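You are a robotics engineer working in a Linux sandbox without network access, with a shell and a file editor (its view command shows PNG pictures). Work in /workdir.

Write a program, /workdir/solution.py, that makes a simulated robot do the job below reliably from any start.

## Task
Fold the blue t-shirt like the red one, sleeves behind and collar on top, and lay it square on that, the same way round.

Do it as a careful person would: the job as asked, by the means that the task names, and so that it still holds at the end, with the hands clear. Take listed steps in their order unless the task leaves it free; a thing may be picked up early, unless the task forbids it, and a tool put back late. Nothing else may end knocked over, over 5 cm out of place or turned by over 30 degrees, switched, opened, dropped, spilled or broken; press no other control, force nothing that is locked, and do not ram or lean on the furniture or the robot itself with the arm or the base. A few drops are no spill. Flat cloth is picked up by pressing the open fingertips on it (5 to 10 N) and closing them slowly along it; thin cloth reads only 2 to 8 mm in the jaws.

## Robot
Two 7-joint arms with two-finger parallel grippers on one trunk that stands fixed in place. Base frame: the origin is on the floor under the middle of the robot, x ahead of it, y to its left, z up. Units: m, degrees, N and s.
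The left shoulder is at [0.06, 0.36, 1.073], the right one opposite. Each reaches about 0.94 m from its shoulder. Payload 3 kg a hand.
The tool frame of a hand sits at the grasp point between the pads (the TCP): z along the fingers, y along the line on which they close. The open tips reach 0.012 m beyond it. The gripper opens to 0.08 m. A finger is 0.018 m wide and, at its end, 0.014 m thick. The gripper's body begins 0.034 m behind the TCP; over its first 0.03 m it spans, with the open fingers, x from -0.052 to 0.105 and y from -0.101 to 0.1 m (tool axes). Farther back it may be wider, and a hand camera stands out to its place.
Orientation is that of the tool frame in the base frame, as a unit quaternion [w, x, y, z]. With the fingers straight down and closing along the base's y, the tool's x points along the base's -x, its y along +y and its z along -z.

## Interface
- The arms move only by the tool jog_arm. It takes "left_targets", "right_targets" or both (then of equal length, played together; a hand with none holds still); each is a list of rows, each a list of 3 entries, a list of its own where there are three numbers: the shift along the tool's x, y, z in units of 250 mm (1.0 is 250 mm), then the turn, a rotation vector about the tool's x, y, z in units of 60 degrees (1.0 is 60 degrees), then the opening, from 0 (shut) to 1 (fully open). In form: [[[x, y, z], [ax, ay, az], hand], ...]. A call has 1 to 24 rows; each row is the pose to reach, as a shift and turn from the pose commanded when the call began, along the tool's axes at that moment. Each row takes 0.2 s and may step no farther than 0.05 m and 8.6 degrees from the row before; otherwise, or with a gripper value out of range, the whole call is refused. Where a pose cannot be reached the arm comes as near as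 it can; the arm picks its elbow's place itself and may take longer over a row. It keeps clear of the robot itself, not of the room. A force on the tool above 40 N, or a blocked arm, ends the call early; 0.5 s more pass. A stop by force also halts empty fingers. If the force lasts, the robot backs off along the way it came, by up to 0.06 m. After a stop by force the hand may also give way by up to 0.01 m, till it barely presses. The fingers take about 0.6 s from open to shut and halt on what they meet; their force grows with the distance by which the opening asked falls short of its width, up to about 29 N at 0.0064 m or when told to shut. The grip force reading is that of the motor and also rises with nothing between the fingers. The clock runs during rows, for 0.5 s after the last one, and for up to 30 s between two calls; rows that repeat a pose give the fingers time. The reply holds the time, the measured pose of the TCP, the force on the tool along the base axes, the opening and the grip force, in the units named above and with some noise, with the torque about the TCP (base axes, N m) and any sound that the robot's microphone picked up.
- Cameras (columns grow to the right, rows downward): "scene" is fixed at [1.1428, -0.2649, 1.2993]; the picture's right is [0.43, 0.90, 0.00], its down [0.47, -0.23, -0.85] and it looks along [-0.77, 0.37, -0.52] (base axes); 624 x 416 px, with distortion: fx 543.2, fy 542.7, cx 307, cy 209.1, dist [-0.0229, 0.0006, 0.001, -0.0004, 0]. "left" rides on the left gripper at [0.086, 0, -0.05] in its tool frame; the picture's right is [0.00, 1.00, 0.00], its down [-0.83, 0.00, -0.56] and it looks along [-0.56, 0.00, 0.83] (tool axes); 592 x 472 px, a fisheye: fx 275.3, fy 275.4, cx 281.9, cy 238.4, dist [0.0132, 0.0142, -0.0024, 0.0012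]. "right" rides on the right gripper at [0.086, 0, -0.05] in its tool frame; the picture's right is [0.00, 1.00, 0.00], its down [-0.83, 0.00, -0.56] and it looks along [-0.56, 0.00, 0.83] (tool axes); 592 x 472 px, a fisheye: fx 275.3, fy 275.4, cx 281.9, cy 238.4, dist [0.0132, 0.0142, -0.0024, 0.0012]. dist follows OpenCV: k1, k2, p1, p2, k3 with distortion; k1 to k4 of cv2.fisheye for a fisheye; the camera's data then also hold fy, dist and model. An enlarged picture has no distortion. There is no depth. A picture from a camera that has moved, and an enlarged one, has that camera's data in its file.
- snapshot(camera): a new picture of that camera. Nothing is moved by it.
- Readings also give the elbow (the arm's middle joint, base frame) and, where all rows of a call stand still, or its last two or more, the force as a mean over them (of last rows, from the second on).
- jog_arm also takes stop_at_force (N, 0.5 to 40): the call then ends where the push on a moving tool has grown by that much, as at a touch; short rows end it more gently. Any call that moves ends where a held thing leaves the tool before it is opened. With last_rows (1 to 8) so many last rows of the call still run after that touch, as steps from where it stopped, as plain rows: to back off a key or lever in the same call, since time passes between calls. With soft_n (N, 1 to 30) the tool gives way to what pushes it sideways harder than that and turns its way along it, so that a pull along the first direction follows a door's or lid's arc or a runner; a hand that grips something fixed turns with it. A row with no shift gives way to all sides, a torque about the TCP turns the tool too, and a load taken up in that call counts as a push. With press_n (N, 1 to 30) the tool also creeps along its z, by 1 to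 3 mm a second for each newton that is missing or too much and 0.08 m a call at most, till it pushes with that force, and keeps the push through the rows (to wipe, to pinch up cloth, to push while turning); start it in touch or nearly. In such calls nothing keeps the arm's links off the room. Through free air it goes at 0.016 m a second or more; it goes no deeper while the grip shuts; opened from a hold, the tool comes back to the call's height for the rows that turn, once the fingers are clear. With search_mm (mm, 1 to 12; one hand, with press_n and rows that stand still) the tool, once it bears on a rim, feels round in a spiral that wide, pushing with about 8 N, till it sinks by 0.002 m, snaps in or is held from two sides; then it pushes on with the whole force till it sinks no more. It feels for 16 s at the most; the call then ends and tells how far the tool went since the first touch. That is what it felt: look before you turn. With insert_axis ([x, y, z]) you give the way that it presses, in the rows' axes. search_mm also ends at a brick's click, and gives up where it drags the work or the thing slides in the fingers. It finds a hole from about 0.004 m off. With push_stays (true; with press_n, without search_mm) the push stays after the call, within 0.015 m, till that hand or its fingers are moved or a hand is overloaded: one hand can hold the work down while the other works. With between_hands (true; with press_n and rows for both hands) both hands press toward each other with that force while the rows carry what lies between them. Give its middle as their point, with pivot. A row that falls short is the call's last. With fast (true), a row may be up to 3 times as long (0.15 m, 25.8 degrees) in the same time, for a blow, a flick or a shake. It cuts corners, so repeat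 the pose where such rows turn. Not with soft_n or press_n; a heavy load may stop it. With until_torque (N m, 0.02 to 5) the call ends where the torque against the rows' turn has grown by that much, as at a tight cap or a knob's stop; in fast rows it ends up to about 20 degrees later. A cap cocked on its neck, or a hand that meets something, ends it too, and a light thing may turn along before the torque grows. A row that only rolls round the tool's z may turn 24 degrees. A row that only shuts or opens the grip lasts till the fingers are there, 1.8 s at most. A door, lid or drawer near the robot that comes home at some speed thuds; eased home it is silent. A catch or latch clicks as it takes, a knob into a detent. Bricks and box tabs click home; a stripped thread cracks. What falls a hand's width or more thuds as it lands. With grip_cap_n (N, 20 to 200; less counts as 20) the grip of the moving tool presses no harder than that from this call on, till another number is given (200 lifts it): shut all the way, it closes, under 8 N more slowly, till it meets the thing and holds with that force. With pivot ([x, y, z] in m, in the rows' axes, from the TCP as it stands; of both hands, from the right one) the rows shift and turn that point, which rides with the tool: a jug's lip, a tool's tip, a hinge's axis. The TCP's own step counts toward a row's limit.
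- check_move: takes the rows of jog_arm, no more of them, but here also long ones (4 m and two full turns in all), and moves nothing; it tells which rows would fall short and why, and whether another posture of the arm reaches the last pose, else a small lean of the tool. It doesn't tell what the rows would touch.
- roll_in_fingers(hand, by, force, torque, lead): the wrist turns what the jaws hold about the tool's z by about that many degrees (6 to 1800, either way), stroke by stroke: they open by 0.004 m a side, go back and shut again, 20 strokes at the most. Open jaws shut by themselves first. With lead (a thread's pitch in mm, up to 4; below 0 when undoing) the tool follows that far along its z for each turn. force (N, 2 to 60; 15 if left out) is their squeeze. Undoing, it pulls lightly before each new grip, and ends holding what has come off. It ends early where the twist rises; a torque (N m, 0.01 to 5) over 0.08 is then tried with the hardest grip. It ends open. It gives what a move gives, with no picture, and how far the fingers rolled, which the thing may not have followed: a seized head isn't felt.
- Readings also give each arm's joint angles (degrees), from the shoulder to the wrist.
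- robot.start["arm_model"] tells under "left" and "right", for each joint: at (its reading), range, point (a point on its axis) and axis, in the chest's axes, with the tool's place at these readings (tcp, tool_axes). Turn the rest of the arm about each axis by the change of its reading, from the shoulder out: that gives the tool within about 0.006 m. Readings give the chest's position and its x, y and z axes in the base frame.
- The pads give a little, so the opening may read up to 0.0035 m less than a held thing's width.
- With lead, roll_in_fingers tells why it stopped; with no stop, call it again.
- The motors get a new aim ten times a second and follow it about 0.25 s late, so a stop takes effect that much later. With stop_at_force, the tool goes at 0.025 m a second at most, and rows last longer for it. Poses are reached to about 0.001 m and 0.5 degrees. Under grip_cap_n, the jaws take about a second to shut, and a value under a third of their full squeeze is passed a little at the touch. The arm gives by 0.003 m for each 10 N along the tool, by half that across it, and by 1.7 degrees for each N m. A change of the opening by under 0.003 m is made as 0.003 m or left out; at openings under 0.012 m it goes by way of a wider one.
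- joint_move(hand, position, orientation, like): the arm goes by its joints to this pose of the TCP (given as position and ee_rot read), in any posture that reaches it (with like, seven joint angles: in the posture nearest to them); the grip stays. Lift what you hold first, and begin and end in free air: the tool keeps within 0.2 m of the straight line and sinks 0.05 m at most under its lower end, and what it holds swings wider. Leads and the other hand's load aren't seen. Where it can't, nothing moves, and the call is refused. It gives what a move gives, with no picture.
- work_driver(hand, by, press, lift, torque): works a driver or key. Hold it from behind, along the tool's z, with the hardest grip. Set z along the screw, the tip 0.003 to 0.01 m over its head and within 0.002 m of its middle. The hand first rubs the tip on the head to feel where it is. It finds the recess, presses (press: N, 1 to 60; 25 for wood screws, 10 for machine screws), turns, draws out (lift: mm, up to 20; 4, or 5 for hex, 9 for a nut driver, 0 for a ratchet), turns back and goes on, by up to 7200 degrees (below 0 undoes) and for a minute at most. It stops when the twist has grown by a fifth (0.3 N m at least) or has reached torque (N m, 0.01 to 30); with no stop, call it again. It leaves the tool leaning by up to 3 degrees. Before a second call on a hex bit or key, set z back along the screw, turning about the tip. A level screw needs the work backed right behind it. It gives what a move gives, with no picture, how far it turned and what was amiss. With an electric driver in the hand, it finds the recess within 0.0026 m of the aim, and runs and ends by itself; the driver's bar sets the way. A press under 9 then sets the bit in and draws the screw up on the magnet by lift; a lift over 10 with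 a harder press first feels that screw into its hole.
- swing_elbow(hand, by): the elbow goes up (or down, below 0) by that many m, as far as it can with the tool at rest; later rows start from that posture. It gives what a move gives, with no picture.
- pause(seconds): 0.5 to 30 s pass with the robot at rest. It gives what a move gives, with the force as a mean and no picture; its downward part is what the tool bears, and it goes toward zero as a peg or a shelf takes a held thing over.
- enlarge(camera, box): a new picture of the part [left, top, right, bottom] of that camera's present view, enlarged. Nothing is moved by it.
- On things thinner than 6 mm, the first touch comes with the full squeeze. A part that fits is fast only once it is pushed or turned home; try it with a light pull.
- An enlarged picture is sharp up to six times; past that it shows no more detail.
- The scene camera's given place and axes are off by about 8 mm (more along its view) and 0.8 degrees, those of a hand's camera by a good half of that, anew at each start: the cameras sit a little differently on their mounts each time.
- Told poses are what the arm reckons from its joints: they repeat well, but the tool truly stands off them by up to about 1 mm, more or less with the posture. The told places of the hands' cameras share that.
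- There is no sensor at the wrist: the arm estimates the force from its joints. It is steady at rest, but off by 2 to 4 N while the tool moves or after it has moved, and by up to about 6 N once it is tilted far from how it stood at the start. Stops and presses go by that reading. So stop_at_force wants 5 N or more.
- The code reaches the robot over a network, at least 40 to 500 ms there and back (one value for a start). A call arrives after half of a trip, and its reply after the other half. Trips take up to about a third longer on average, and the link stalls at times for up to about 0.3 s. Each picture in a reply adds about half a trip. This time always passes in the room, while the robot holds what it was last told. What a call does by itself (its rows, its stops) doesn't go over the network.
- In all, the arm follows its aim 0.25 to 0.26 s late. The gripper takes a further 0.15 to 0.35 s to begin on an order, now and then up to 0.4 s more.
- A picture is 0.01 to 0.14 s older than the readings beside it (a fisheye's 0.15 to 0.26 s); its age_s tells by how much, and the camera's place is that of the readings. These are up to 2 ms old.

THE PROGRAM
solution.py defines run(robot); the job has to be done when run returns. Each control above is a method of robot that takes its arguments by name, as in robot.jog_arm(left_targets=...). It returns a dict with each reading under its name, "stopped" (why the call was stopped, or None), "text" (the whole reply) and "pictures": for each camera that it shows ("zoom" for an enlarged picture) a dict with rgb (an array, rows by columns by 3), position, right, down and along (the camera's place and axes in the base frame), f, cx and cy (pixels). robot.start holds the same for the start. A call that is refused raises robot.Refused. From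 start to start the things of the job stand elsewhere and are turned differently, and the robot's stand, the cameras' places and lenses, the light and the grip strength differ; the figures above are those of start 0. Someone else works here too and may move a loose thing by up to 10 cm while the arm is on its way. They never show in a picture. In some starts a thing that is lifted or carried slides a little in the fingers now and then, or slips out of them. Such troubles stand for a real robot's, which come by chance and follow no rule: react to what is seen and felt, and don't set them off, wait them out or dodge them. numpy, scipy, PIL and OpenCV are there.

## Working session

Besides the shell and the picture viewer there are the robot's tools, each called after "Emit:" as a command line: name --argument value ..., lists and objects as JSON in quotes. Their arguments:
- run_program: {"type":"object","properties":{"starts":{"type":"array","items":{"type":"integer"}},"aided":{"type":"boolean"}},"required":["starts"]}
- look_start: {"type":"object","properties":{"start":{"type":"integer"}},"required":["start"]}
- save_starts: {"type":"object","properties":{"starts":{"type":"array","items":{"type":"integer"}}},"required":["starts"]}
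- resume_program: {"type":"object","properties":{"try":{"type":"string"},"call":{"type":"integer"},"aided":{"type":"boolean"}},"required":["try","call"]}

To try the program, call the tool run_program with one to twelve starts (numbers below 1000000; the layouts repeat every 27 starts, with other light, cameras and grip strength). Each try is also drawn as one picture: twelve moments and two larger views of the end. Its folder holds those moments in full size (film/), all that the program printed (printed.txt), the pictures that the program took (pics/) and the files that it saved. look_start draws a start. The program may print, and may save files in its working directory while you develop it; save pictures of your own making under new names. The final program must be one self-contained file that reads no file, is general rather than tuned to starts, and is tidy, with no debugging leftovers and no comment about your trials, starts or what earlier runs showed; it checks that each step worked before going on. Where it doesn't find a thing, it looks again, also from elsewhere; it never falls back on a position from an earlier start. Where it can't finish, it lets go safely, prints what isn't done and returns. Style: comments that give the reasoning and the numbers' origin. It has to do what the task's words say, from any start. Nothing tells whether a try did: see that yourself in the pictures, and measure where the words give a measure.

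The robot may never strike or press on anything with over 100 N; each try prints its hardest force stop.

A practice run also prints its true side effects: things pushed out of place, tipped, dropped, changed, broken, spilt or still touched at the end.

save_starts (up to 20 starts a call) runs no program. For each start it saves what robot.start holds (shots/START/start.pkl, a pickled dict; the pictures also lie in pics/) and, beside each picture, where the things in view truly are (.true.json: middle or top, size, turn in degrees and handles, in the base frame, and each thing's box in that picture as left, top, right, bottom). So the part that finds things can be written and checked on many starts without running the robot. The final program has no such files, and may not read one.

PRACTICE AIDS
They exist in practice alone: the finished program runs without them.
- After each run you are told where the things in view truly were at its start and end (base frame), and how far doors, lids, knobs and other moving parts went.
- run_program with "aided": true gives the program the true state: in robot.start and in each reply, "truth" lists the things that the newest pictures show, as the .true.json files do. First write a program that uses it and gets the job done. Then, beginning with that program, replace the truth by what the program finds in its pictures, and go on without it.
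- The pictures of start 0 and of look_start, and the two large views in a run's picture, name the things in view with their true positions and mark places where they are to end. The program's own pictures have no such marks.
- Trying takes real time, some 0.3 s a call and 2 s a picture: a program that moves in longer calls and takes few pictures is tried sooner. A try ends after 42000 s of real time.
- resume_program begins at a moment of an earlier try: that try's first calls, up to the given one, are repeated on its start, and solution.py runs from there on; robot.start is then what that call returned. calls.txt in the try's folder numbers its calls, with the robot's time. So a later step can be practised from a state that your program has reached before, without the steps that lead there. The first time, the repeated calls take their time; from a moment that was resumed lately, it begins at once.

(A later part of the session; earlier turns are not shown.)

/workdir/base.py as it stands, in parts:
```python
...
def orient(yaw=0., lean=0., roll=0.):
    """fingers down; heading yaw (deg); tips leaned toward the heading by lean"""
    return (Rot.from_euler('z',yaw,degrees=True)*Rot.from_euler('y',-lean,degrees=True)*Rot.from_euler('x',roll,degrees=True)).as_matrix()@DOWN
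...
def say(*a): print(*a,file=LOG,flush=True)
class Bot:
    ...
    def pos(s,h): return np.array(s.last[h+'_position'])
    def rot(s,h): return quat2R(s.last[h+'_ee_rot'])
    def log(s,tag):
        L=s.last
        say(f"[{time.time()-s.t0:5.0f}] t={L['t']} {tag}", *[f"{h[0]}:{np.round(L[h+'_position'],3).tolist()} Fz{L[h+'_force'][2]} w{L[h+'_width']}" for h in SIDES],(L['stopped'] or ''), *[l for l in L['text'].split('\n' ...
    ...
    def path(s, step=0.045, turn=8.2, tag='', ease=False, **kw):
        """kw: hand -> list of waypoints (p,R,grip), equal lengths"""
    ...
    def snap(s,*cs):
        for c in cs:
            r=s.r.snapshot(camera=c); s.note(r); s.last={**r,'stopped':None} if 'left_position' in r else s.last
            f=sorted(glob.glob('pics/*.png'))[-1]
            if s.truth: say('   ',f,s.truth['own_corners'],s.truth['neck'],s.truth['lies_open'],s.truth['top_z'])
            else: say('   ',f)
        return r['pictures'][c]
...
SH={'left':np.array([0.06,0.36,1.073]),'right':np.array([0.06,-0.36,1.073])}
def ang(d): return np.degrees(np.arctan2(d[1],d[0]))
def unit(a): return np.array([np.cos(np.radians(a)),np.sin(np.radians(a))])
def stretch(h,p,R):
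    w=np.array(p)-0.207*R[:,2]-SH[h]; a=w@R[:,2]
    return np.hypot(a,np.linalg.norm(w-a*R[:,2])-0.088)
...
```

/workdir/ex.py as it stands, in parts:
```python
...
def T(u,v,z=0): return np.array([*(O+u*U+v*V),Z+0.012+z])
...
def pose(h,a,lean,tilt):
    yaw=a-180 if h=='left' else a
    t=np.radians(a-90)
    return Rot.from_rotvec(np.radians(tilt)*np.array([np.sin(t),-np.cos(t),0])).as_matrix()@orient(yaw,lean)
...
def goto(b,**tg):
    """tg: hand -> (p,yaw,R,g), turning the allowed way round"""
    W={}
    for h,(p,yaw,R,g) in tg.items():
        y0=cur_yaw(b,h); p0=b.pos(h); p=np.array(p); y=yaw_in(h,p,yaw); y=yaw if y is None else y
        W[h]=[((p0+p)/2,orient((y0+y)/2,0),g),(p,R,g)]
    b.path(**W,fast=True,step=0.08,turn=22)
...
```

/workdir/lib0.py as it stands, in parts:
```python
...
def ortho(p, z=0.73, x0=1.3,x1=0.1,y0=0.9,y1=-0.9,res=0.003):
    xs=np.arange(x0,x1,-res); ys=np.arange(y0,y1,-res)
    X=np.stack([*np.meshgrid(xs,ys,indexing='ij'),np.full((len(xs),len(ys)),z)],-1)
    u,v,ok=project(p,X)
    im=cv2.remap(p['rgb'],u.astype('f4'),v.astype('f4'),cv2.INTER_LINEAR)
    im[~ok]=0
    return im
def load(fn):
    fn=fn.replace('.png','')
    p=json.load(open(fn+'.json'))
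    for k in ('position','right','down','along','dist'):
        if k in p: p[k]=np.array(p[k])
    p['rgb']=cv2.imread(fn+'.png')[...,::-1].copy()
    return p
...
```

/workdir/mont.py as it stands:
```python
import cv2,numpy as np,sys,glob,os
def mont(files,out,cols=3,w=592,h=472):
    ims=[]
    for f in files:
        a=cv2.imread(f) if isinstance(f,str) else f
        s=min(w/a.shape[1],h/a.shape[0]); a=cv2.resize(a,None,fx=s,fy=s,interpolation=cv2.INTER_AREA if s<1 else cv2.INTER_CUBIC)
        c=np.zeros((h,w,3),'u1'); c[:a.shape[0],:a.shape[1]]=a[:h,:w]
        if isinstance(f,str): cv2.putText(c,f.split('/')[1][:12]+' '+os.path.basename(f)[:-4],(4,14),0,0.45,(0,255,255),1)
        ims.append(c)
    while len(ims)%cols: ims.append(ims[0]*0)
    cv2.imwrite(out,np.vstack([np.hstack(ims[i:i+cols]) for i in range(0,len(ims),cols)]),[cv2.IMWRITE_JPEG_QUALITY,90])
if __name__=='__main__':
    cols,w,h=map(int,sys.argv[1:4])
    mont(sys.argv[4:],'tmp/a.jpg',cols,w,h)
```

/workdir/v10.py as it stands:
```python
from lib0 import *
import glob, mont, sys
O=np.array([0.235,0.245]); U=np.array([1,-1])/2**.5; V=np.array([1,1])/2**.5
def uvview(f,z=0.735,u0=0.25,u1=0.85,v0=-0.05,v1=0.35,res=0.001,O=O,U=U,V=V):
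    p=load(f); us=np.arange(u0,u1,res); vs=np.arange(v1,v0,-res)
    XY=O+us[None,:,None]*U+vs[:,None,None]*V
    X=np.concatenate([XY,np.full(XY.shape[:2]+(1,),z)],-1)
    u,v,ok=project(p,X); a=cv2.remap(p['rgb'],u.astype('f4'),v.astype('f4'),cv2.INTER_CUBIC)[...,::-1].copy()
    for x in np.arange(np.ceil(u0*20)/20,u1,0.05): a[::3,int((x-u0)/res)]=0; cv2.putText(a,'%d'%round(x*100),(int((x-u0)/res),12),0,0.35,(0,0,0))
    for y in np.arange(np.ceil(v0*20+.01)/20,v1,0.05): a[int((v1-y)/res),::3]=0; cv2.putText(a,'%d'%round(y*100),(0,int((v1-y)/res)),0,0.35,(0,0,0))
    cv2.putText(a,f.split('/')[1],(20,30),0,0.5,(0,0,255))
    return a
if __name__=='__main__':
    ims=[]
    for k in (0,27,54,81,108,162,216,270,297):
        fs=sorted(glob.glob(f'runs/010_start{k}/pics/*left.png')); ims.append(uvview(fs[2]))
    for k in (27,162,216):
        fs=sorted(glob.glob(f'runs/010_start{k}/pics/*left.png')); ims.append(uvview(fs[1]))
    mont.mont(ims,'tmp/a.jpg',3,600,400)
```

```bash
cd /workdir; cat > solution.py <<'EOF'
import sys
sys.path.insert(0,'/workdir')
from ex import *
from lib0 import project, ortho
def masks(rgb):
    a=rgb.astype('f4')+8; r,g,b=a[...,0],a[...,1],a[...,2]
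    return (b>1.35*r)&(b>1.1*g), (r>1.6*g)&(b>0.75*g)
def spots(pics):
    out=[]
    for i in (0,1):
        m=sum(masks(ortho(p,0.76,res=0.005))[i].astype(int) for p in pics)
        m=cv2.GaussianBlur(m.astype('f4'),(0,0),10); r,c=np.unravel_index(m.argmax(),m.shape)
        out.append(np.array([1.3-r*0.005,0.9-c*0.005]))
    return out
def view(h,xy,z,yaw,lean=-25):
    xy=np.array(xy,float)
    while True:
        R=orient(yaw,lean); p=np.array([*xy,z])-R@[0.086,0,-0.05]
        if stretch(h,p,R)<0.69: return (p,yaw,R,1)
        xy-=0.01*(xy-SH[h][:2])/np.linalg.norm(xy-SH[h][:2]); lean=min(lean+2,0)
@guarded
def run(robot):
    b=Bot(robot)
    heap,pile=spots(list(robot.start['pictures'].values())); say(heap,pile)
    mid=(heap+pile)/2; d=(pile-heap)/np.linalg.norm(pile-heap)
    goto(b,left=view('left',mid+d*0.2-[0.06,0],1.25,ang(pile-SH['left'][:2])),right=view('right',mid-d*0.2-[0.06,0],1.25,ang(heap-SH['right'][:2]))); b.log('')
    b.snap('left','right')
    goto(b,left=view('left',pile,1.08,ang(pile-SH['left'][:2]),-30),right=view('right',mid-d*0.3-[0.06,0],1.2,0)); b.snap('left','right')
    goto(b,right=view('right',[0.45,-0.65],1.2,0))
    goto(b,left=view('left',heap,1.08,ang(heap-SH['left'][:2]),-30)); b.snap('left')
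    goto(b,left=view('left',[0.45,0.6],1.2,0))
    goto(b,right=view('right',pile,1.08,ang(pile-SH['right'][:2]),-30)); b.snap('right')
    goto(b,right=view('right',heap,1.08,ang(heap-SH['right'][:2]),-30)); b.snap('right')
EOF
python3 mont.py 4 444 354 $(for k in 0 54 162 297; do ls runs/010_start$k/pics/*right.png | tail -n +2 | head -1; done) $(for k in 0 54 162 297; do ls runs/010_start$k/pics/*right.png | tail -n +3 | head -1; done) $(for k in 0 54 162 297; do ls runs/010_start$k/pics/*right.png | tail -n +4 | head -1; done); for k in 0 27 54 81 108 135 162 189 216 243 270 297; do grep right.png runs/010_start$k/log.txt | sed -n 2p | cut -c20-140; done
```

```text
png [[0.465, 0.071, 1.093], [0.436, 0.074, 0.942], [0.523, 0.027, 0.984], [0.463, 0.087, 1.438]] [0.492, 0.113, 1.209] 0.
png [[0.475, 0.049, 1.095], [0.447, 0.082, 0.943], [0.488, 0.011, 0.984], [0.462, 0.084, 1.438]] [0.523, 0.103, 1.214] 0.
png [[0.469, 0.05, 1.096], [0.436, 0.073, 0.945], [0.497, 0.023, 0.984], [0.459, 0.083, 1.44]] [0.499, 0.123, 1.215] 0.14
png [[0.482, 0.053, 1.099], [0.453, 0.08, 0.949], [0.488, 0.014, 0.983], [0.465, 0.087, 1.433]] [0.53, 0.105, 1.213] 0.14
png [[0.472, 0.053, 1.1], [0.455, 0.074, 0.95], [0.474, 0.01, 0.984], [0.461, 0.087, 1.433]] [0.527, 0.102, 1.213] 0.14 1
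png [[0.473, 0.089, 1.105], [0.478, 0.064, 0.955], [0.503, 0.028, 0.985], [0.461, 0.088, 1.436]] [0.491, 0.124, 1.215] 0.
png [[0.478, 0.045, 1.104], [0.442, 0.077, 0.953], [0.519, 0.011, 0.986], [0.462, 0.086, 1.437]] [0.495, 0.12, 1.213] 0.1
png [[0.476, 0.06, 1.092], [0.437, 0.077, 0.942], [0.514, 0.029, 0.983], [0.464, 0.086, 1.437]] [0.486, 0.128, 1.213] 0.1
png [[0.461, 0.068, 1.093], [0.434, 0.059, 0.944], [0.504, 0.047, 0.985], [0.463, 0.087, 1.434]] [0.488, 0.124, 1.209] 0.
png [[0.46, 0.089, 1.094], [0.461, 0.062, 0.942], [0.505, 0.037, 0.983], [0.465, 0.085, 1.437]] [0.49, 0.118, 1.209] 0.13
png [[0.473, 0.044, 1.098], [0.442, 0.084, 0.946], [0.498, 0.003, 0.987], [0.46, 0.084, 1.439]] [0.51, 0.111, 1.214] 0.15
png [[0.461, 0.082, 1.103], [0.44, 0.081, 0.948], [0.488, 0.028, 0.987], [0.461, 0.087, 1.437]] [0.503, 0.079, 1.208] 0.1
```

View /workdir/tmp/a.jpg

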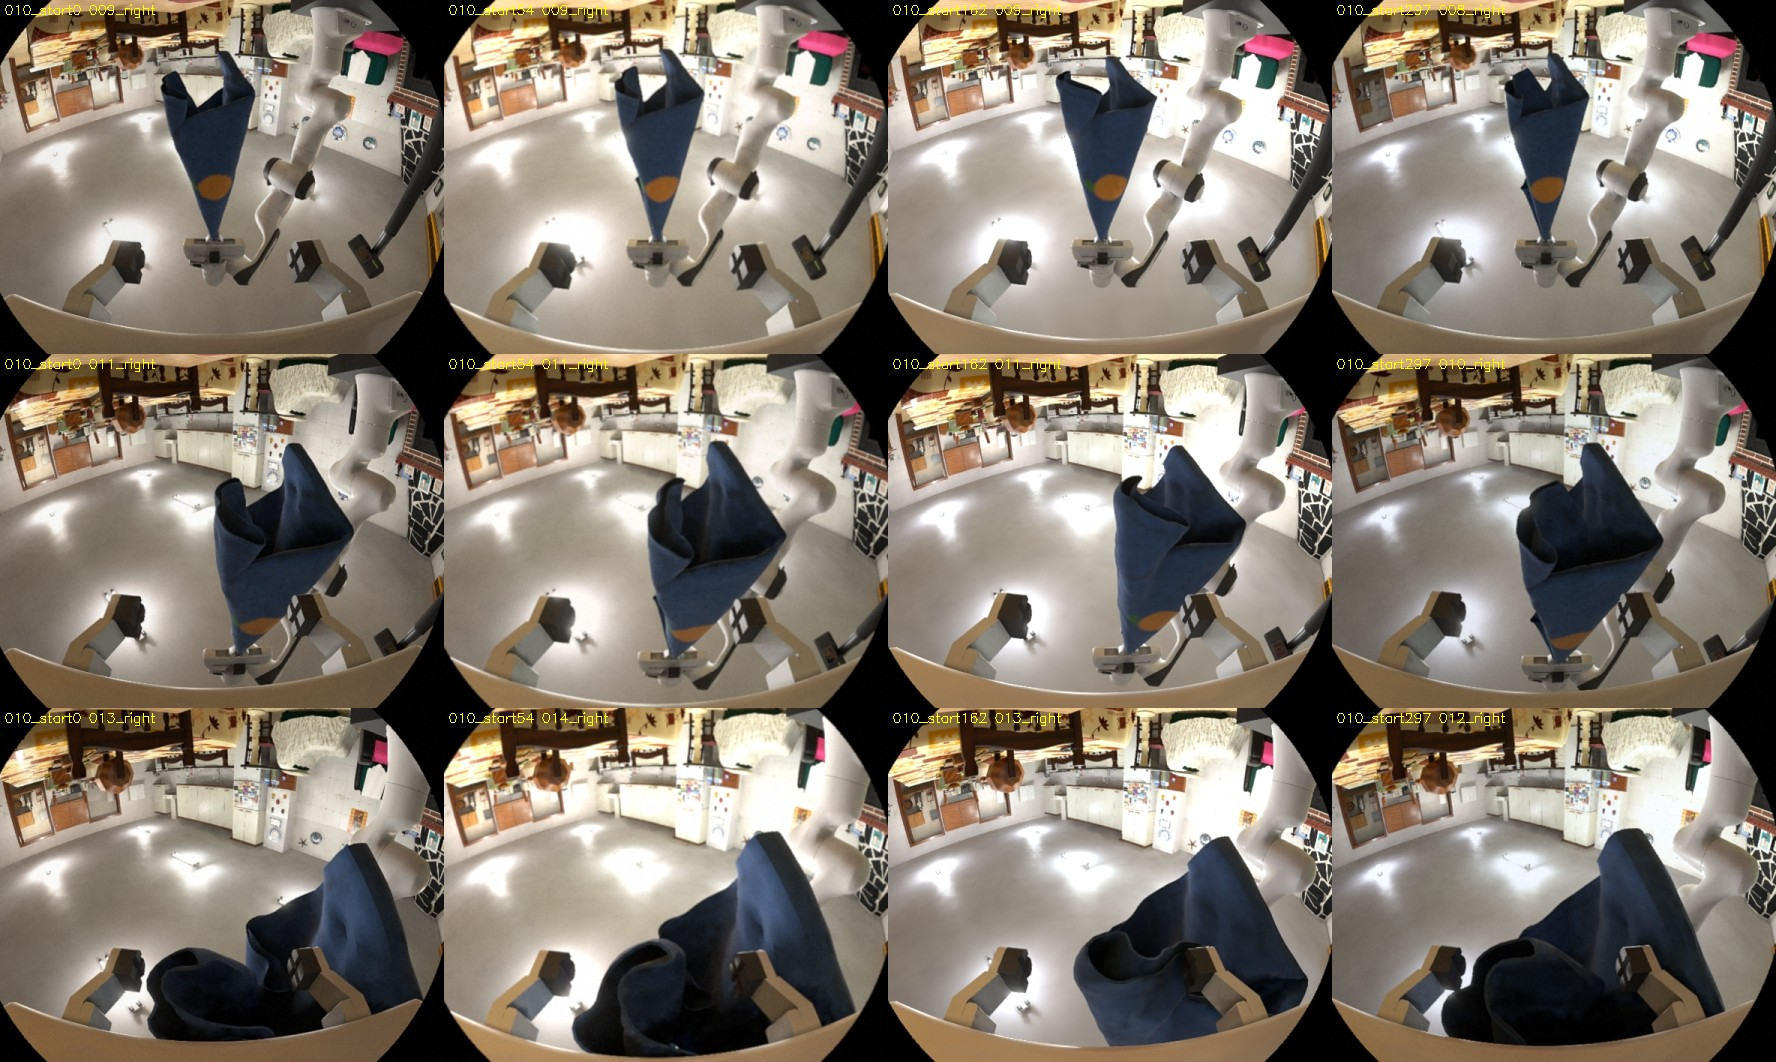

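Emit:
run_program --starts '[28,29,30,31,32,33,34,35,36,37,38,39]' --aided true

```text
start 28: the program ran to its end; ended at 20 s after 14 calls; force stops 0; side effects: none; picture: runs/011_start28/film.png
truly, at the start (base frame, m): blue t-shirt middle [0.62, -0.026, 0.752], its own corners (two of the hem, then the upper outer ends) [[0.602, -0.079, 0.733], [0.619, -0.019, 0.732], [0.687, -0.046, 0.731], [0.507, 0.022, 0.732]], the middle of its top edge [0.627, 0.031, 0.732], 22% lying open; folded red t-shirt middle [0.416, 0.213, 0.761], turned -52.0 degrees; folded white t-shirt middle [0.425, 0.214, 0.74], turned -53.0 degrees
truly, at the end (base frame, m): blue t-shirt middle [0.62, -0.026, 0.752], its own corners (two of the hem, then the upper outer ends) [[0.602, -0.079, 0.733], [0.619, -0.019, 0.732], [0.687, -0.046, 0.731], [0.507, 0.022, 0.732]], the middle of its top edge [0.627, 0.031, 0.732], 22% lying open; folded red t-shirt middle [0.416, 0.213, 0.761], turned -52.0 degrees; folded white t-shirt middle [0.425, 0.214, 0.74], turned -53.0 degrees

start 29: the program ran to its end; ended at 22 s after 14 calls; force stops 0; side effects: none; picture: runs/011_start29/film.png
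truly, at the start (base frame, m): blue t-shirt middle [0.701, -0.114, 0.752], its own corners (two of the hem, then the upper outer ends) [[0.672, -0.162, 0.733], [0.701, -0.107, 0.732], [0.763, -0.147, 0.731], [0.6, -0.044, 0.732]], the middle of its top edge [0.719, -0.059, 0.732], 22% lying open; folded red t-shirt middle [0.499, 0.156, 0.761], turned -53.0 degrees; folded white t-shirt middle [0.508, 0.156, 0.74], turned -54.0 degrees
truly, at the end (base frame, m): blue t-shirt middle [0.701, -0.114, 0.752], its own corners (two of the hem, then the upper outer ends) [[0.672, -0.162, 0.733], [0.701, -0.107, 0.732], [0.763, -0.147, 0.731], [0.6, -0.044, 0.732]], the middle of its top edge [0.719, -0.059, 0.732], 22% lying open; folded red t-shirt middle [0.499, 0.156, 0.761], turned -53.0 degrees; folded white t-shirt middle [0.508, 0.156, 0.74], turned -54.0 degrees

start 30: the program ran to its end; ended at 20 s after 14 calls; force stops 0; side effects: none; picture: runs/011_start30/film.png
truly, at the start (base frame, m): blue t-shirt middle [0.634, -0.046, 0.752], its own corners (two of the hem, then the upper outer ends) [[0.633, -0.102, 0.733], [0.631, -0.04, 0.732], [0.704, -0.044, 0.731], [0.512, -0.035, 0.732]], the middle of its top edge [0.623, 0.011, 0.732], 22% lying open; folded red t-shirt middle [0.5, 0.188, 0.761], turned -58.0 degrees; folded white t-shirt middle [0.507, 0.189, 0.74], turned -59.0 degrees
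truly, at the end (base frame, m): blue t-shirt middle [0.634, -0.046, 0.752], its own corners (two of the hem, then the upper outer ends) [[0.633, -0.102, 0.733], [0.631, -0.04, 0.732], [0.704, -0.044, 0.731], [0.512, -0.035, 0.732]], the middle of its top edge [0.623, 0.011, 0.732], 22% lying open; folded red t-shirt middle [0.5, 0.188, 0.761], turned -58.0 degrees; folded white t-shirt middle [0.507, 0.189, 0.74], turned -59.0 degrees

start 31: the program ran to its end; ended at 20 s after 14 calls; force stops 0; side effects: none; picture: runs/011_start31/film.png
truly, at the start (base frame, m): blue t-shirt middle [0.556, 0.009, 0.752], its own corners (two of the hem, then the upper outer ends) [[0.535, -0.042, 0.733], [0.555, 0.016, 0.732], [0.622, -0.014, 0.731], [0.445, 0.063, 0.732]], the middle of its top edge [0.565, 0.066, 0.732], 22% lying open; folded red t-shirt middle [0.47, 0.283, 0.761], turned -15.0 degrees; folded white t-shirt middle [0.473, 0.286, 0.74], turned -16.0 degrees
truly, at the end (base frame, m): blue t-shirt middle [0.556, 0.009, 0.752], its own corners (two of the hem, then the upper outer ends) [[0.535, -0.042, 0.733], [0.555, 0.016, 0.732], [0.622, -0.014, 0.731], [0.445, 0.063, 0.732]], the middle of its top edge [0.565, 0.066, 0.732], 22% lying open; folded red t-shirt middle [0.47, 0.283, 0.761], turned -15.0 degrees; folded white t-shirt middle [0.473, 0.286, 0.74], turned -16.0 degrees

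start 32: the program ran to its end; ended at 24 s after 14 calls; force stops 0; side effects: none; picture: runs/011_start32/film.png
truly, at the start (base frame, m): blue t-shirt middle [0.446, -0.419, 0.752], its own corners (two of the hem, then the upper outer ends) [[0.39, -0.421, 0.733], [0.452, -0.415, 0.732], [0.452, -0.489, 0.731], [0.45, -0.296, 0.732]], the middle of its top edge [0.502, -0.404, 0.732], 22% lying open; folded red t-shirt middle [0.445, -0.12, 0.761], turned -99.0 degrees; folded white t-shirt middle [0.451, -0.127, 0.74], turned -100.0 degrees
truly, at the end (base frame, m): blue t-shirt middle [0.446, -0.419, 0.752], its own corners (two of the hem, then the upper outer ends) [[0.39, -0.421, 0.733], [0.452, -0.415, 0.732], [0.452, -0.489, 0.731], [0.45, -0.296, 0.732]], the middle of its top edge [0.502, -0.404, 0.732], 22% lying open; folded red t-shirt middle [0.445, -0.12, 0.761], turned -99.0 degrees; folded white t-shirt middle [0.451, -0.127, 0.74], turned -100.0 degrees

start 33: the program ran to its end; ended at 17 s after 14 calls; force stops 0; side effects: none; picture: runs/011_start33/film.png
truly, at the start (base frame, m): blue t-shirt middle [0.699, -0.142, 0.752], its own corners (two of the hem, then the upper outer ends) [[0.68, -0.194, 0.733], [0.697, -0.135, 0.732], [0.766, -0.161, 0.731], [0.585, -0.093, 0.731]], the middle of its top edge [0.705, -0.084, 0.732], 22% lying open; folded red t-shirt middle [0.498, 0.1, 0.761], turned -65.0 degrees; folded white t-shirt middle [0.501, 0.103, 0.74], turned -67.0 degrees
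truly, at the end (base frame, m): blue t-shirt middle [0.699, -0.142, 0.752], its own corners (two of the hem, then the upper outer ends) [[0.68, -0.194, 0.733], [0.697, -0.135, 0.732], [0.766, -0.161, 0.731], [0.585, -0.093, 0.731]], the middle of its top edge [0.705, -0.084, 0.732], 22% lying open; folded red t-shirt middle [0.498, 0.1, 0.761], turned -65.0 degrees; folded white t-shirt middle [0.501, 0.103, 0.74], turned -67.0 degrees

start 34: the program ran to its end; ended at 22 s after 14 calls; force stops 0; side effects: none; picture: runs/011_start34/film.png
truly, at the start (base frame, m): blue t-shirt middle [0.717, 0.09, 0.752], its own corners (two of the hem, then the upper outer ends) [[0.67, 0.06, 0.733], [0.72, 0.096, 0.732], [0.758, 0.033, 0.731], [0.658, 0.198, 0.732]], the middle of its top edge [0.758, 0.131, 0.732], 22% lying open; folded red t-shirt middle [0.781, 0.405, 0.761], turned -97.0 degrees; folded white t-shirt middle [0.787, 0.399, 0.74], turned -98.0 degrees
truly, at the end (base frame, m): blue t-shirt middle [0.717, 0.09, 0.752], its own corners (two of the hem, then the upper outer ends) [[0.67, 0.06, 0.733], [0.72, 0.096, 0.732], [0.758, 0.033, 0.731], [0.658, 0.198, 0.732]], the middle of its top edge [0.758, 0.131, 0.732], 22% lying open; folded red t-shirt middle [0.781, 0.405, 0.761], turned -97.0 degrees

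start 35: the program ran to its end; ended at 17 s after 14 calls; force stops 0; side effects: none; picture: runs/011_start35/film.png
truly, at the start (base frame, m): blue t-shirt middle [0.661, 0.014, 0.752], its own corners (two of the hem, then the upper outer ends) [[0.662, -0.041, 0.733], [0.657, 0.021, 0.732], [0.73, 0.02, 0.731], [0.538, 0.02, 0.732]], the middle of its top edge [0.647, 0.071, 0.732], 22% lying open; folded red t-shirt middle [0.512, 0.266, 0.761], turned -65.0 degrees; folded white t-shirt middle [0.516, 0.269, 0.74], turned -66.0 degrees
truly, at the end (base frame, m): blue t-shirt middle [0.661, 0.014, 0.752], its own corners (two of the hem, then the upper outer ends) [[0.662, -0.041, 0.733], [0.657, 0.021, 0.732], [0.73, 0.02, 0.731], [0.538, 0.02, 0.732]], the middle of its top edge [0.647, 0.071, 0.732], 22% lying open; folded red t-shirt middle [0.512, 0.266, 0.761], turned -65.0 degrees; folded white t-shirt middle [0.516, 0.269, 0.74], turned -66.0 degrees

start 36: the program ran to its end; ended at 18 s after 14 calls; force stops 0; side effects: none; picture: runs/011_start36/film.png
truly, at the start (base frame, m): blue t-shirt middle [0.592, -0.077, 0.752], its own corners (two of the hem, then the upper outer ends) [[0.56, -0.122, 0.733], [0.593, -0.07, 0.732], [0.651, -0.115, 0.731], [0.497, 0.001, 0.732]], the middle of its top edge [0.615, -0.024, 0.732], 22% lying open; folded red t-shirt middle [0.409, 0.202, 0.761], turned -34.0 degrees; folded white t-shirt middle [0.409, 0.213, 0.74], turned -35.0 degrees
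truly, at the end (base frame, m): blue t-shirt middle [0.592, -0.077, 0.752], its own corners (two of the hem, then the upper outer ends) [[0.56, -0.122, 0.733], [0.593, -0.07, 0.732], [0.651, -0.115, 0.731], [0.497, 0.001, 0.732]], the middle of its top edge [0.615, -0.024, 0.732], 22% lying open; folded red t-shirt middle [0.409, 0.202, 0.761], turned -34.0 degrees; folded white t-shirt middle [0.409, 0.213, 0.74], turned -35.0 degrees

start 37: the program ran to its end; ended at 18 s after 14 calls; force stops 0; side effects: none; picture: runs/011_start37/film.png
truly, at the start (base frame, m): blue t-shirt middle [0.634, -0.008, 0.752], its own corners (two of the hem, then the upper outer ends) [[0.609, -0.058, 0.733], [0.634, -0.001, 0.732], [0.698, -0.036, 0.731], [0.528, 0.054, 0.732]], the middle of its top edge [0.648, 0.048, 0.732], 22% lying open; folded red t-shirt middle [0.473, 0.329, 0.761], turned -49.0 degrees; folded white t-shirt middle [0.479, 0.331, 0.74], turned -50.0 degrees
truly, at the end (base frame, m): blue t-shirt middle [0.634, -0.008, 0.752], its own corners (two of the hem, then the upper outer ends) [[0.609, -0.058, 0.733], [0.634, -0.001, 0.732], [0.698, -0.036, 0.731], [0.528, 0.054, 0.732]], the middle of its top edge [0.648, 0.048, 0.732], 22% lying open; folded red t-shirt middle [0.473, 0.329, 0.761], turned -49.0 degrees

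start 38: the program ran to its end; ended at 20 s after 14 calls; force stops 0; side effects: none; picture: runs/011_start38/film.png
truly, at the start (base frame, m): blue t-shirt middle [0.683, -0.051, 0.752], its own corners (two of the hem, then the upper outer ends) [[0.67, -0.105, 0.733], [0.681, -0.044, 0.732], [0.752, -0.064, 0.731], [0.565, -0.014, 0.732]], the middle of its top edge [0.684, 0.007, 0.732], 22% lying open; folded red t-shirt middle [0.485, 0.229, 0.761], turned -26.0 degrees; folded white t-shirt middle [0.487, 0.237, 0.74], turned -27.0 degrees
truly, at the end (base frame, m): blue t-shirt middle [0.683, -0.051, 0.752], its own corners (two of the hem, then the upper outer ends) [[0.67, -0.105, 0.733], [0.681, -0.044, 0.732], [0.752, -0.064, 0.731], [0.565, -0.014, 0.732]], the middle of its top edge [0.684, 0.007, 0.732], 22% lying open; folded red t-shirt middle [0.485, 0.229, 0.761], turned -26.0 degrees; folded white t-shirt middle [0.487, 0.237, 0.74], turned -27.0 degrees

start 39: the program ran to its end; ended at 16 s after 14 calls; force stops 0; side effects: none; picture: runs/011_start39/film.png
truly, at the start (base frame, m): blue t-shirt middle [0.719, -0.076, 0.752], its own corners (two of the hem, then the upper outer ends) [[0.683, -0.119, 0.733], [0.72, -0.069, 0.732], [0.774, -0.119, 0.731], [0.63, 0.009, 0.732]], the middle of its top edge [0.745, -0.025, 0.732], 22% lying open; folded red t-shirt middle [0.563, 0.093, 0.761], turned -46.0 degrees; folded white t-shirt middle [0.568, 0.097, 0.74], turned -47.0 degrees
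truly, at the end (base frame, m): blue t-shirt middle [0.719, -0.076, 0.752], its own corners (two of the hem, then the upper outer ends) [[0.683, -0.119, 0.733], [0.72, -0.069, 0.732], [0.774, -0.119, 0.731], [0.63, 0.009, 0.732]], the middle of its top edge [0.745, -0.025, 0.732], 22% lying open; folded red t-shirt middle [0.563, 0.093, 0.761], turned -46.0 degrees; folded white t-shirt middle [0.568, 0.097, 0.74], turned -47.0 degrees
```

```bash
cd /workdir; cat > v11.py <<'EOF'
from lib0 import *
import glob, mont
ims=[]
for k in range(28,40):
    fs=sorted(glob.glob(f'runs/011_start{k}/pics/*.png'))[3:]
    a=[ortho(load(f),0.728,1.25,0.1,0.8,-0.85,0.0035)[...,::-1] for f in fs[:2]]
    if k in (28,32,34,39,36,33): ims+=a
mont.mont(ims,'tmp/a.jpg',4,472,330)
EOF
python3 v11.py; grep -l "short\|Traceback" runs/011*/log.txt; ls runs/011_start28/pics/*.png
```

```text
runs/011_start28/pics/000_left.png
runs/011_start28/pics/000_right.png
runs/011_start28/pics/000_scene.png
runs/011_start28/pics/002_left.png
runs/011_start28/pics/003_right.png
runs/011_start28/pics/005_left.png
runs/011_start28/pics/006_right.png
runs/011_start28/pics/011_left.png
runs/011_start28/pics/015_right.png
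runs/011_start28/pics/017_right.png
```

View /workdir/tmp/a.jpg

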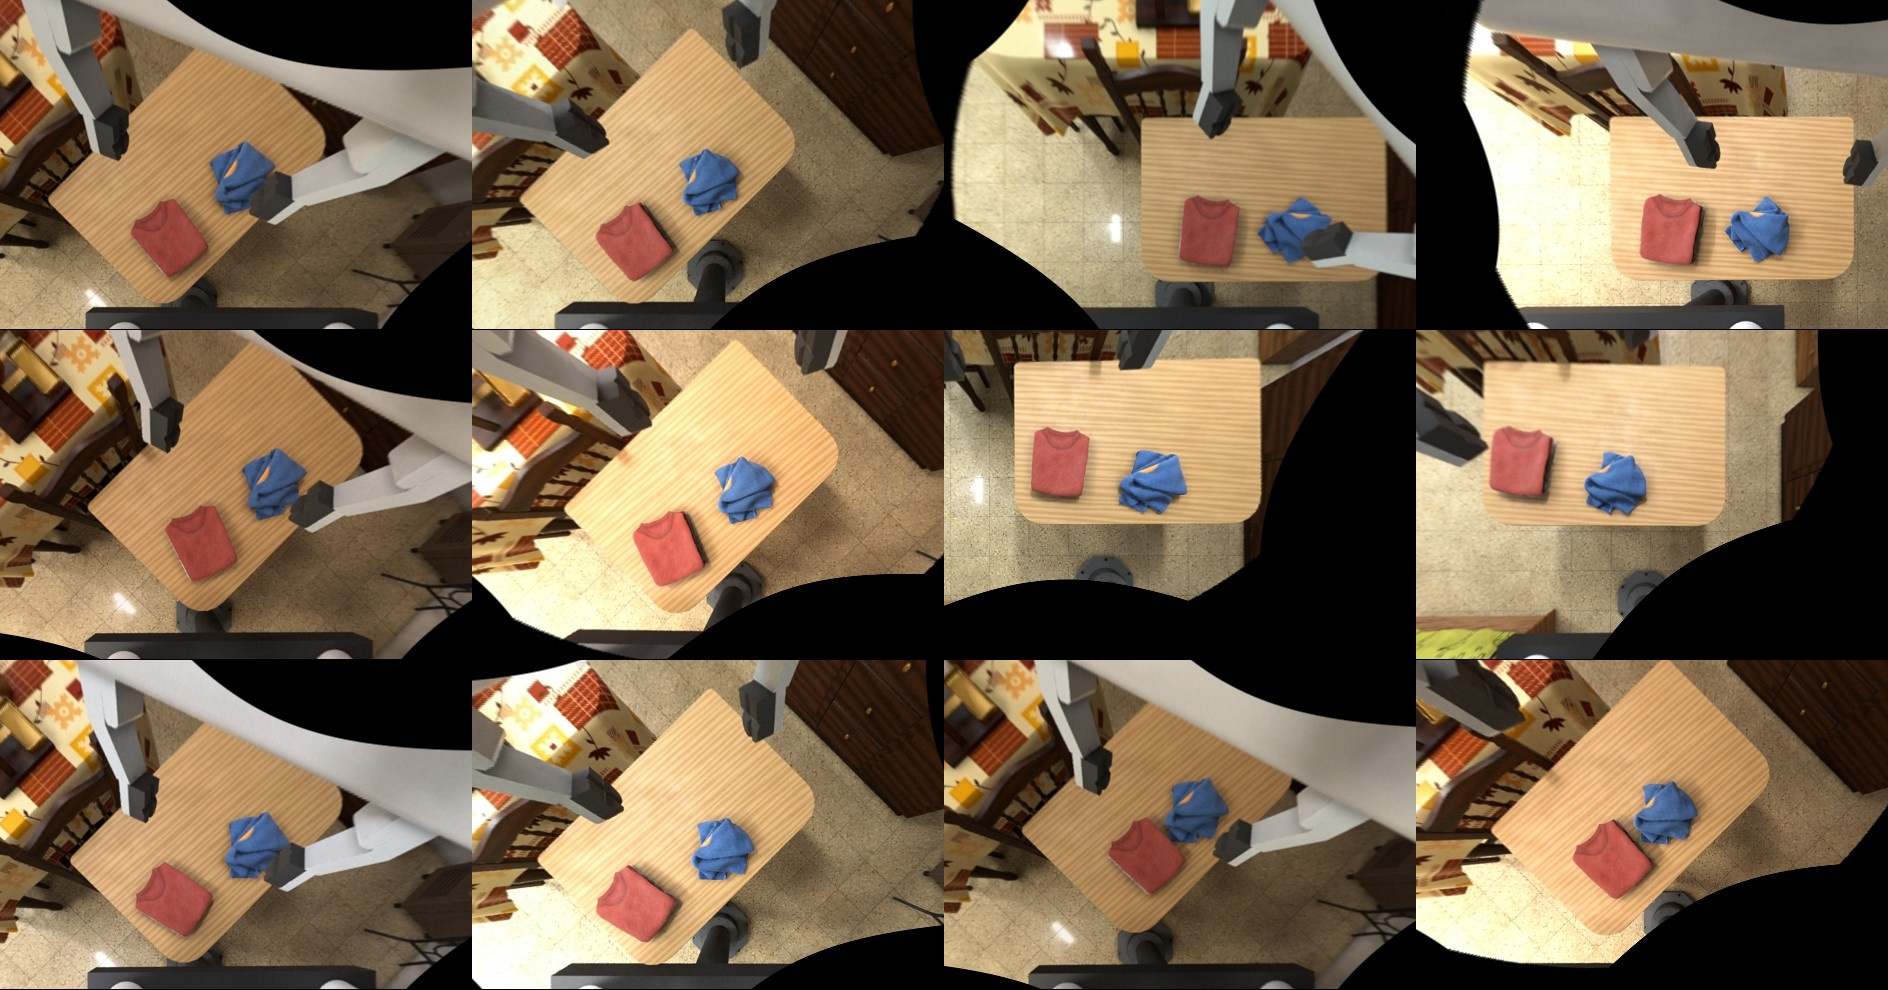

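```bash
cd /workdir; cat > v11b.py <<'EOF'
from v10 import *
S={28:([0.62,-0.026],[0.507,0.022],[0.416,0.213],38),32:([0.446,-0.419],[0.45,-0.296],[0.445,-0.12],-9),39:([0.719,-0.076],[0.63,0.009],[0.563,0.093],44),33:([0.699,-0.142],[0.585,-0.093],[0.498,0.1],25)}
ims=[]
for j,z in ((4,0.732),(6,0.732),(2,0.764)):
  for k,(c,s,p,a) in S.items():
    fs=sorted(glob.glob(f'runs/011_start{k}/pics/*.png'))[3:]
    c=np.array(c); d=c-np.array(s); d/=np.linalg.norm(d)
    if j==2: c=np.array(p); d=np.array([np.sin(np.radians(a)),-np.cos(np.radians(a))])
    ims.append(uvview(fs[j],z,-0.17,0.17,-0.17,0.17,0.0008,c,d,np.array([-d[1],d[0]])))
mont.mont(ims,'tmp/a.jpg',4,425,425)
EOF
python3 v11b.py
```

```text
(no output)
```

View /workdir/tmp/a.jpg

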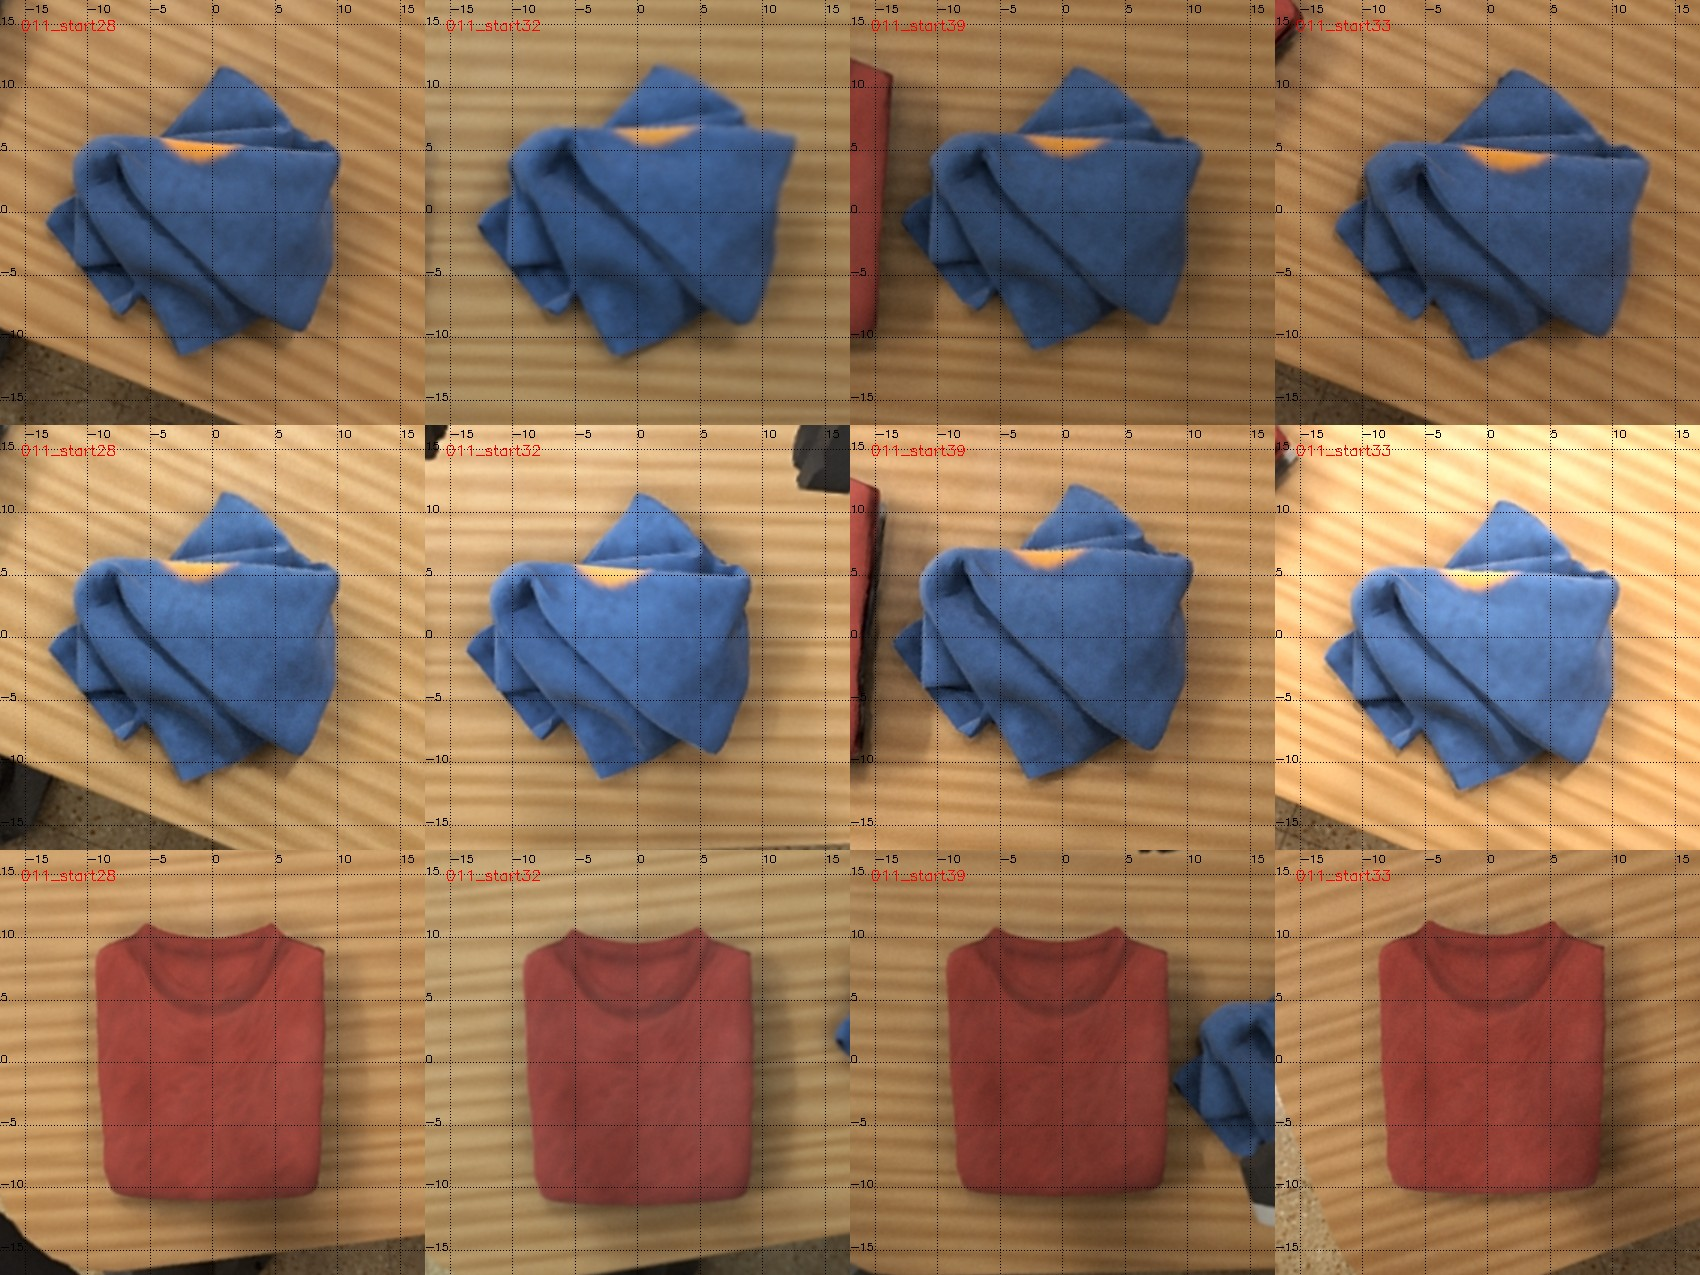

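```bash
cd /workdir; cat > solution.py <<'EOF'
import sys,re
sys.path.insert(0,'/workdir')
from ex import *
def row(b,h,p,R):
    p0,R0=b.pos(h),b.rot(h)
    return [(R0.T@(p-p0)/0.25).tolist(), (Rot.from_matrix(R0.T@R).as_rotvec(degrees=True)/60).tolist(), 0.5]
@guarded
def run(robot):
    b=Bot(robot); rng=np.random.default_rng(int(os.getcwd().split('start')[-1])); out=[]
    for a0 in (0,45,90,135,180):
        goto(b,left=(np.array([0.5,0.3,1.0]),a0-180,orient(a0-180),0.5),right=(np.array([0.5,-0.3,1.0]),a0,orient(a0),0.5))
        n=0
        while n<40:
            a=a0+rng.uniform(-22,22); c=np.array([rng.uniform(0.33,0.8),rng.uniform(-0.5,0.4),rng.choice([0.75,0.8,0.97])])
            ll,lr=rng.uniform(-25,20,2); t=rng.choice([0,0,rng.uniform(-45,45)])
            d=np.array([*unit(a),0]); Rl,Rr=pose('left',a,ll,t),pose('right',a,lr,t)
            S=np.linspace(0.33,0.11,23)
            if any(stretch(h,c+sg*d*s/2,R)>0.705 for h,sg,R in (('left',1,Rl),('right',-1,Rr)) for s in (0.33,0.11)): continue
            n+=1
            Y=np.array([0,0.2,0])
            L=[row(b,'left',c+d*0.165+[0,0.04,0.05],Rl)]+[row(b,'left',c+d*s/2,Rl) for s in S]
            Rr_=[row(b,'right',c-d*0.165+[0,-0.04,0.05],Rr)]+[row(b,'right',c-d*s/2,Rr) for s in S]
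            r=robot.check_move(left_targets=L,right_targets=Rr_)
            out.append((a,c,ll,lr,t,r['text']))
    pickle.dump(out,open('chk.pkl','wb'))
EOF
```

```text
(no output)
```

Emit:
run_program --starts '[0,27,54]' --aided true

```text
start 0: the program ran to its end; ended at 40 s after 205 calls; force stops 0; side effects: none; picture: runs/012_start0/film.png
truly, at the start (base frame, m): blue t-shirt middle [0.666, -0.018, 0.752], its own corners (two of the hem, then the upper outer ends) [[0.659, -0.073, 0.733], [0.663, -0.012, 0.732], [0.736, -0.023, 0.731], [0.545, 0.006, 0.732]], the middle of its top edge [0.661, 0.039, 0.732], 22% lying open; folded red t-shirt middle [0.528, 0.227, 0.761], turned -61.0 degrees; folded white t-shirt middle [0.534, 0.229, 0.74], turned -62.0 degrees
truly, at the end (base frame, m): blue t-shirt middle [0.666, -0.018, 0.752], its own corners (two of the hem, then the upper outer ends) [[0.659, -0.073, 0.733], [0.663, -0.012, 0.732], [0.736, -0.023, 0.731], [0.545, 0.006, 0.732]], the middle of its top edge [0.661, 0.039, 0.732], 22% lying open; folded red t-shirt middle [0.528, 0.227, 0.761], turned -61.0 degrees; folded white t-shirt middle [0.534, 0.229, 0.74], turned -62.0 degrees

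start 27: the program ran to its end; ended at 21 s after 205 calls; force stops 0; side effects: none; picture: runs/012_start27/film.png
truly, at the start (base frame, m): blue t-shirt middle [0.666, -0.018, 0.752], its own corners (two of the hem, then the upper outer ends) [[0.659, -0.073, 0.733], [0.663, -0.012, 0.732], [0.736, -0.023, 0.731], [0.545, 0.006, 0.732]], the middle of its top edge [0.661, 0.039, 0.732], 22% lying open; folded red t-shirt middle [0.528, 0.227, 0.761], turned -61.0 degrees; folded white t-shirt middle [0.534, 0.229, 0.74], turned -62.0 degrees
truly, at the end (base frame, m): blue t-shirt middle [0.666, -0.018, 0.752], its own corners (two of the hem, then the upper outer ends) [[0.659, -0.073, 0.733], [0.663, -0.012, 0.732], [0.736, -0.023, 0.731], [0.545, 0.006, 0.732]], the middle of its top edge [0.661, 0.039, 0.732], 22% lying open; folded red t-shirt middle [0.528, 0.227, 0.761], turned -61.0 degrees; folded white t-shirt middle [0.534, 0.229, 0.74], turned -62.0 degrees

start 54: the program ran to its end; ended at 60 s after 205 calls; force stops 0; side effects: none; picture: runs/012_start54/film.png
truly, at the start (base frame, m): blue t-shirt middle [0.666, -0.018, 0.752], its own corners (two of the hem, then the upper outer ends) [[0.659, -0.073, 0.733], [0.663, -0.012, 0.732], [0.736, -0.023, 0.731], [0.545, 0.006, 0.732]], the middle of its top edge [0.661, 0.039, 0.732], 22% lying open; folded red t-shirt middle [0.528, 0.227, 0.761], turned -61.0 degrees; folded white t-shirt middle [0.534, 0.229, 0.74], turned -62.0 degrees
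truly, at the end (base frame, m): blue t-shirt middle [0.666, -0.018, 0.752], its own corners (two of the hem, then the upper outer ends) [[0.659, -0.073, 0.733], [0.663, -0.012, 0.732], [0.736, -0.023, 0.731], [0.545, 0.006, 0.732]], the middle of its top edge [0.661, 0.039, 0.732], 22% lying open; folded red t-shirt middle [0.528, 0.227, 0.761], turned -61.0 degrees; folded white t-shirt middle [0.534, 0.229, 0.74], turned -62.0 degrees
```

```bash
cd /workdir; cat runs/012_start0/log.txt | cut -c1-200; python3 -c "
import pickle,numpy as np
o=pickle.load(open('runs/012_start0/chk.pkl','rb'))
for x in o[::22]: print(np.round(x[0]),np.round(x[1],2),np.round(x[2:5]),repr(x[5][:420]))
"
```

```text
[    2] t=2.4 path  l:[0.5, 0.3, 1.0] Fz0.3 w0.0401 r:[0.5, -0.301, 1.0] Fz-1.1 w0.0401 
[   31] t=10.2 path  l:[0.5, 0.3, 1.0] Fz-0.1 w0.0401 r:[0.5, -0.299, 1.0] Fz0.0 w0.0401 
[   57] t=17.9 path  l:[0.5, 0.3, 1.0] Fz-1.4 w0.0401 r:[0.501, -0.3, 1.0] Fz-0.2 w0.0401 
[   81] t=25.6 path  l:[0.5, 0.3, 1.0] Fz-1.0 w0.0401 r:[0.5, -0.299, 1.0] Fz-0.3 w0.0401 
[  110] t=33.2 path  l:[0.5, 0.3, 1.0] Fz-0.9 w0.0401 r:[0.5, -0.3, 1.0] Fz-1.0 w0.0401 
10.0 [0.59 0.34 0.75] [-25.  14. -42.] 'every row is in reach'
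11.0 [0.38 0.06 0.75] [3. 6. 0.] 'every row is in reach'
62.0 [ 0.6  -0.12  0.75] [12.  4.  0.] 'every row is in reach'
41.0 [0.39 0.24 0.8 ] [ 6. 19.  0.] 'every row is in reach'
106.0 [ 0.46 -0.13  0.75] [ 19. -13.   0.] 'every row is in reach'
88.0 [0.59 0.19 0.8 ] [ 15. -15.   0.] 'every row is in reach'
137.0 [ 0.49 -0.22  0.97] [ -9. -18.   0.] 'every row is in reach'
145.0 [ 0.52 -0.06  0.8 ] [  7. -11.   0.] 'left hand would fall short: row 16 (row 16: the arm would meet the other arm; short by 0.003 m and 0.0 degrees; another posture of the arm reaches the last pose)'
200.0 [ 0.38 -0.1   0.97] [ 20. -21.   0.] 'left hand would fall short: row 10 (row 10: the arm would meet the other arm; short by 0.003 m and 0.0 degrees; another posture of the arm reaches the last pose)'
178.0 [ 0.33 -0.09  0.75] [-0. 18.  0.] "left hand would fall short: row 2, 3 (row 2: the arm would meet the robot's body; short by 0.007 m and 0.0 degrees; another posture of the arm reaches the last pose)"
```

```bash
cd /workdir; cat > solution.py <<'EOF'
import sys,re
sys.path.insert(0,'/workdir')
from ex import *
@guarded
def run(robot):
    b=Bot(robot); rng=np.random.default_rng(int(os.getcwd().split('start')[-1])); out=[]
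    for a0 in (10,45,90,135,170):
        n=0
        while n<14:
            a=a0+rng.uniform(-22,22); c=np.array([rng.uniform(0.38,0.78),rng.uniform(-0.42,0.3),rng.choice([0.87,0.87,0.97])])
            ll,lr=rng.uniform(-20,15,2); t=rng.choice([0,0,rng.uniform(-40,40)])
            d=np.array([*unit(a),0]); Rl,Rr=pose('left',a,ll,t),pose('right',a,lr,t)
            if any(stretch(h,c+sg*d*s/2,R)>0.705 for h,sg,R in (('left',1,Rl),('right',-1,Rr)) for s in (0.3,0.11)): continue
            n+=1
            try:
                goto(b,left=(np.array([0.5,0.35,1.0]),a-180,orient(a-180),0.5),right=(np.array([0.5,-0.35,1.0]),a,orient(a),0.5))
                Y=np.array([0,0.1,0])
                b.path(left=[(c+d*0.14+Y,Rl)],right=[(c-d*0.14-Y,Rr)],fast=True,step=0.08,turn=22)
                r=b.path(left=[(c+d*0.14+Y*0.3,Rl),(c+d*0.12,Rl),(c+d*0.06,Rl)],right=[(c-d*0.14-Y*0.3,Rr),(c-d*0.12,Rr),(c-d*0.06,Rr)],step=0.012)
                out.append((a,c,ll,lr,t,{k:v for k,v in r.items() if k not in('pictures','truth')}))
                b.path(left=[(b.pos('left')+Y+d*0.03,)],right=[(b.pos('right')-Y-d*0.03,)])
            except robot.Refused as e: say(e)
    pickle.dump(out,open('chk.pkl','wb'))
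EOF
```

```text
(no output)
```

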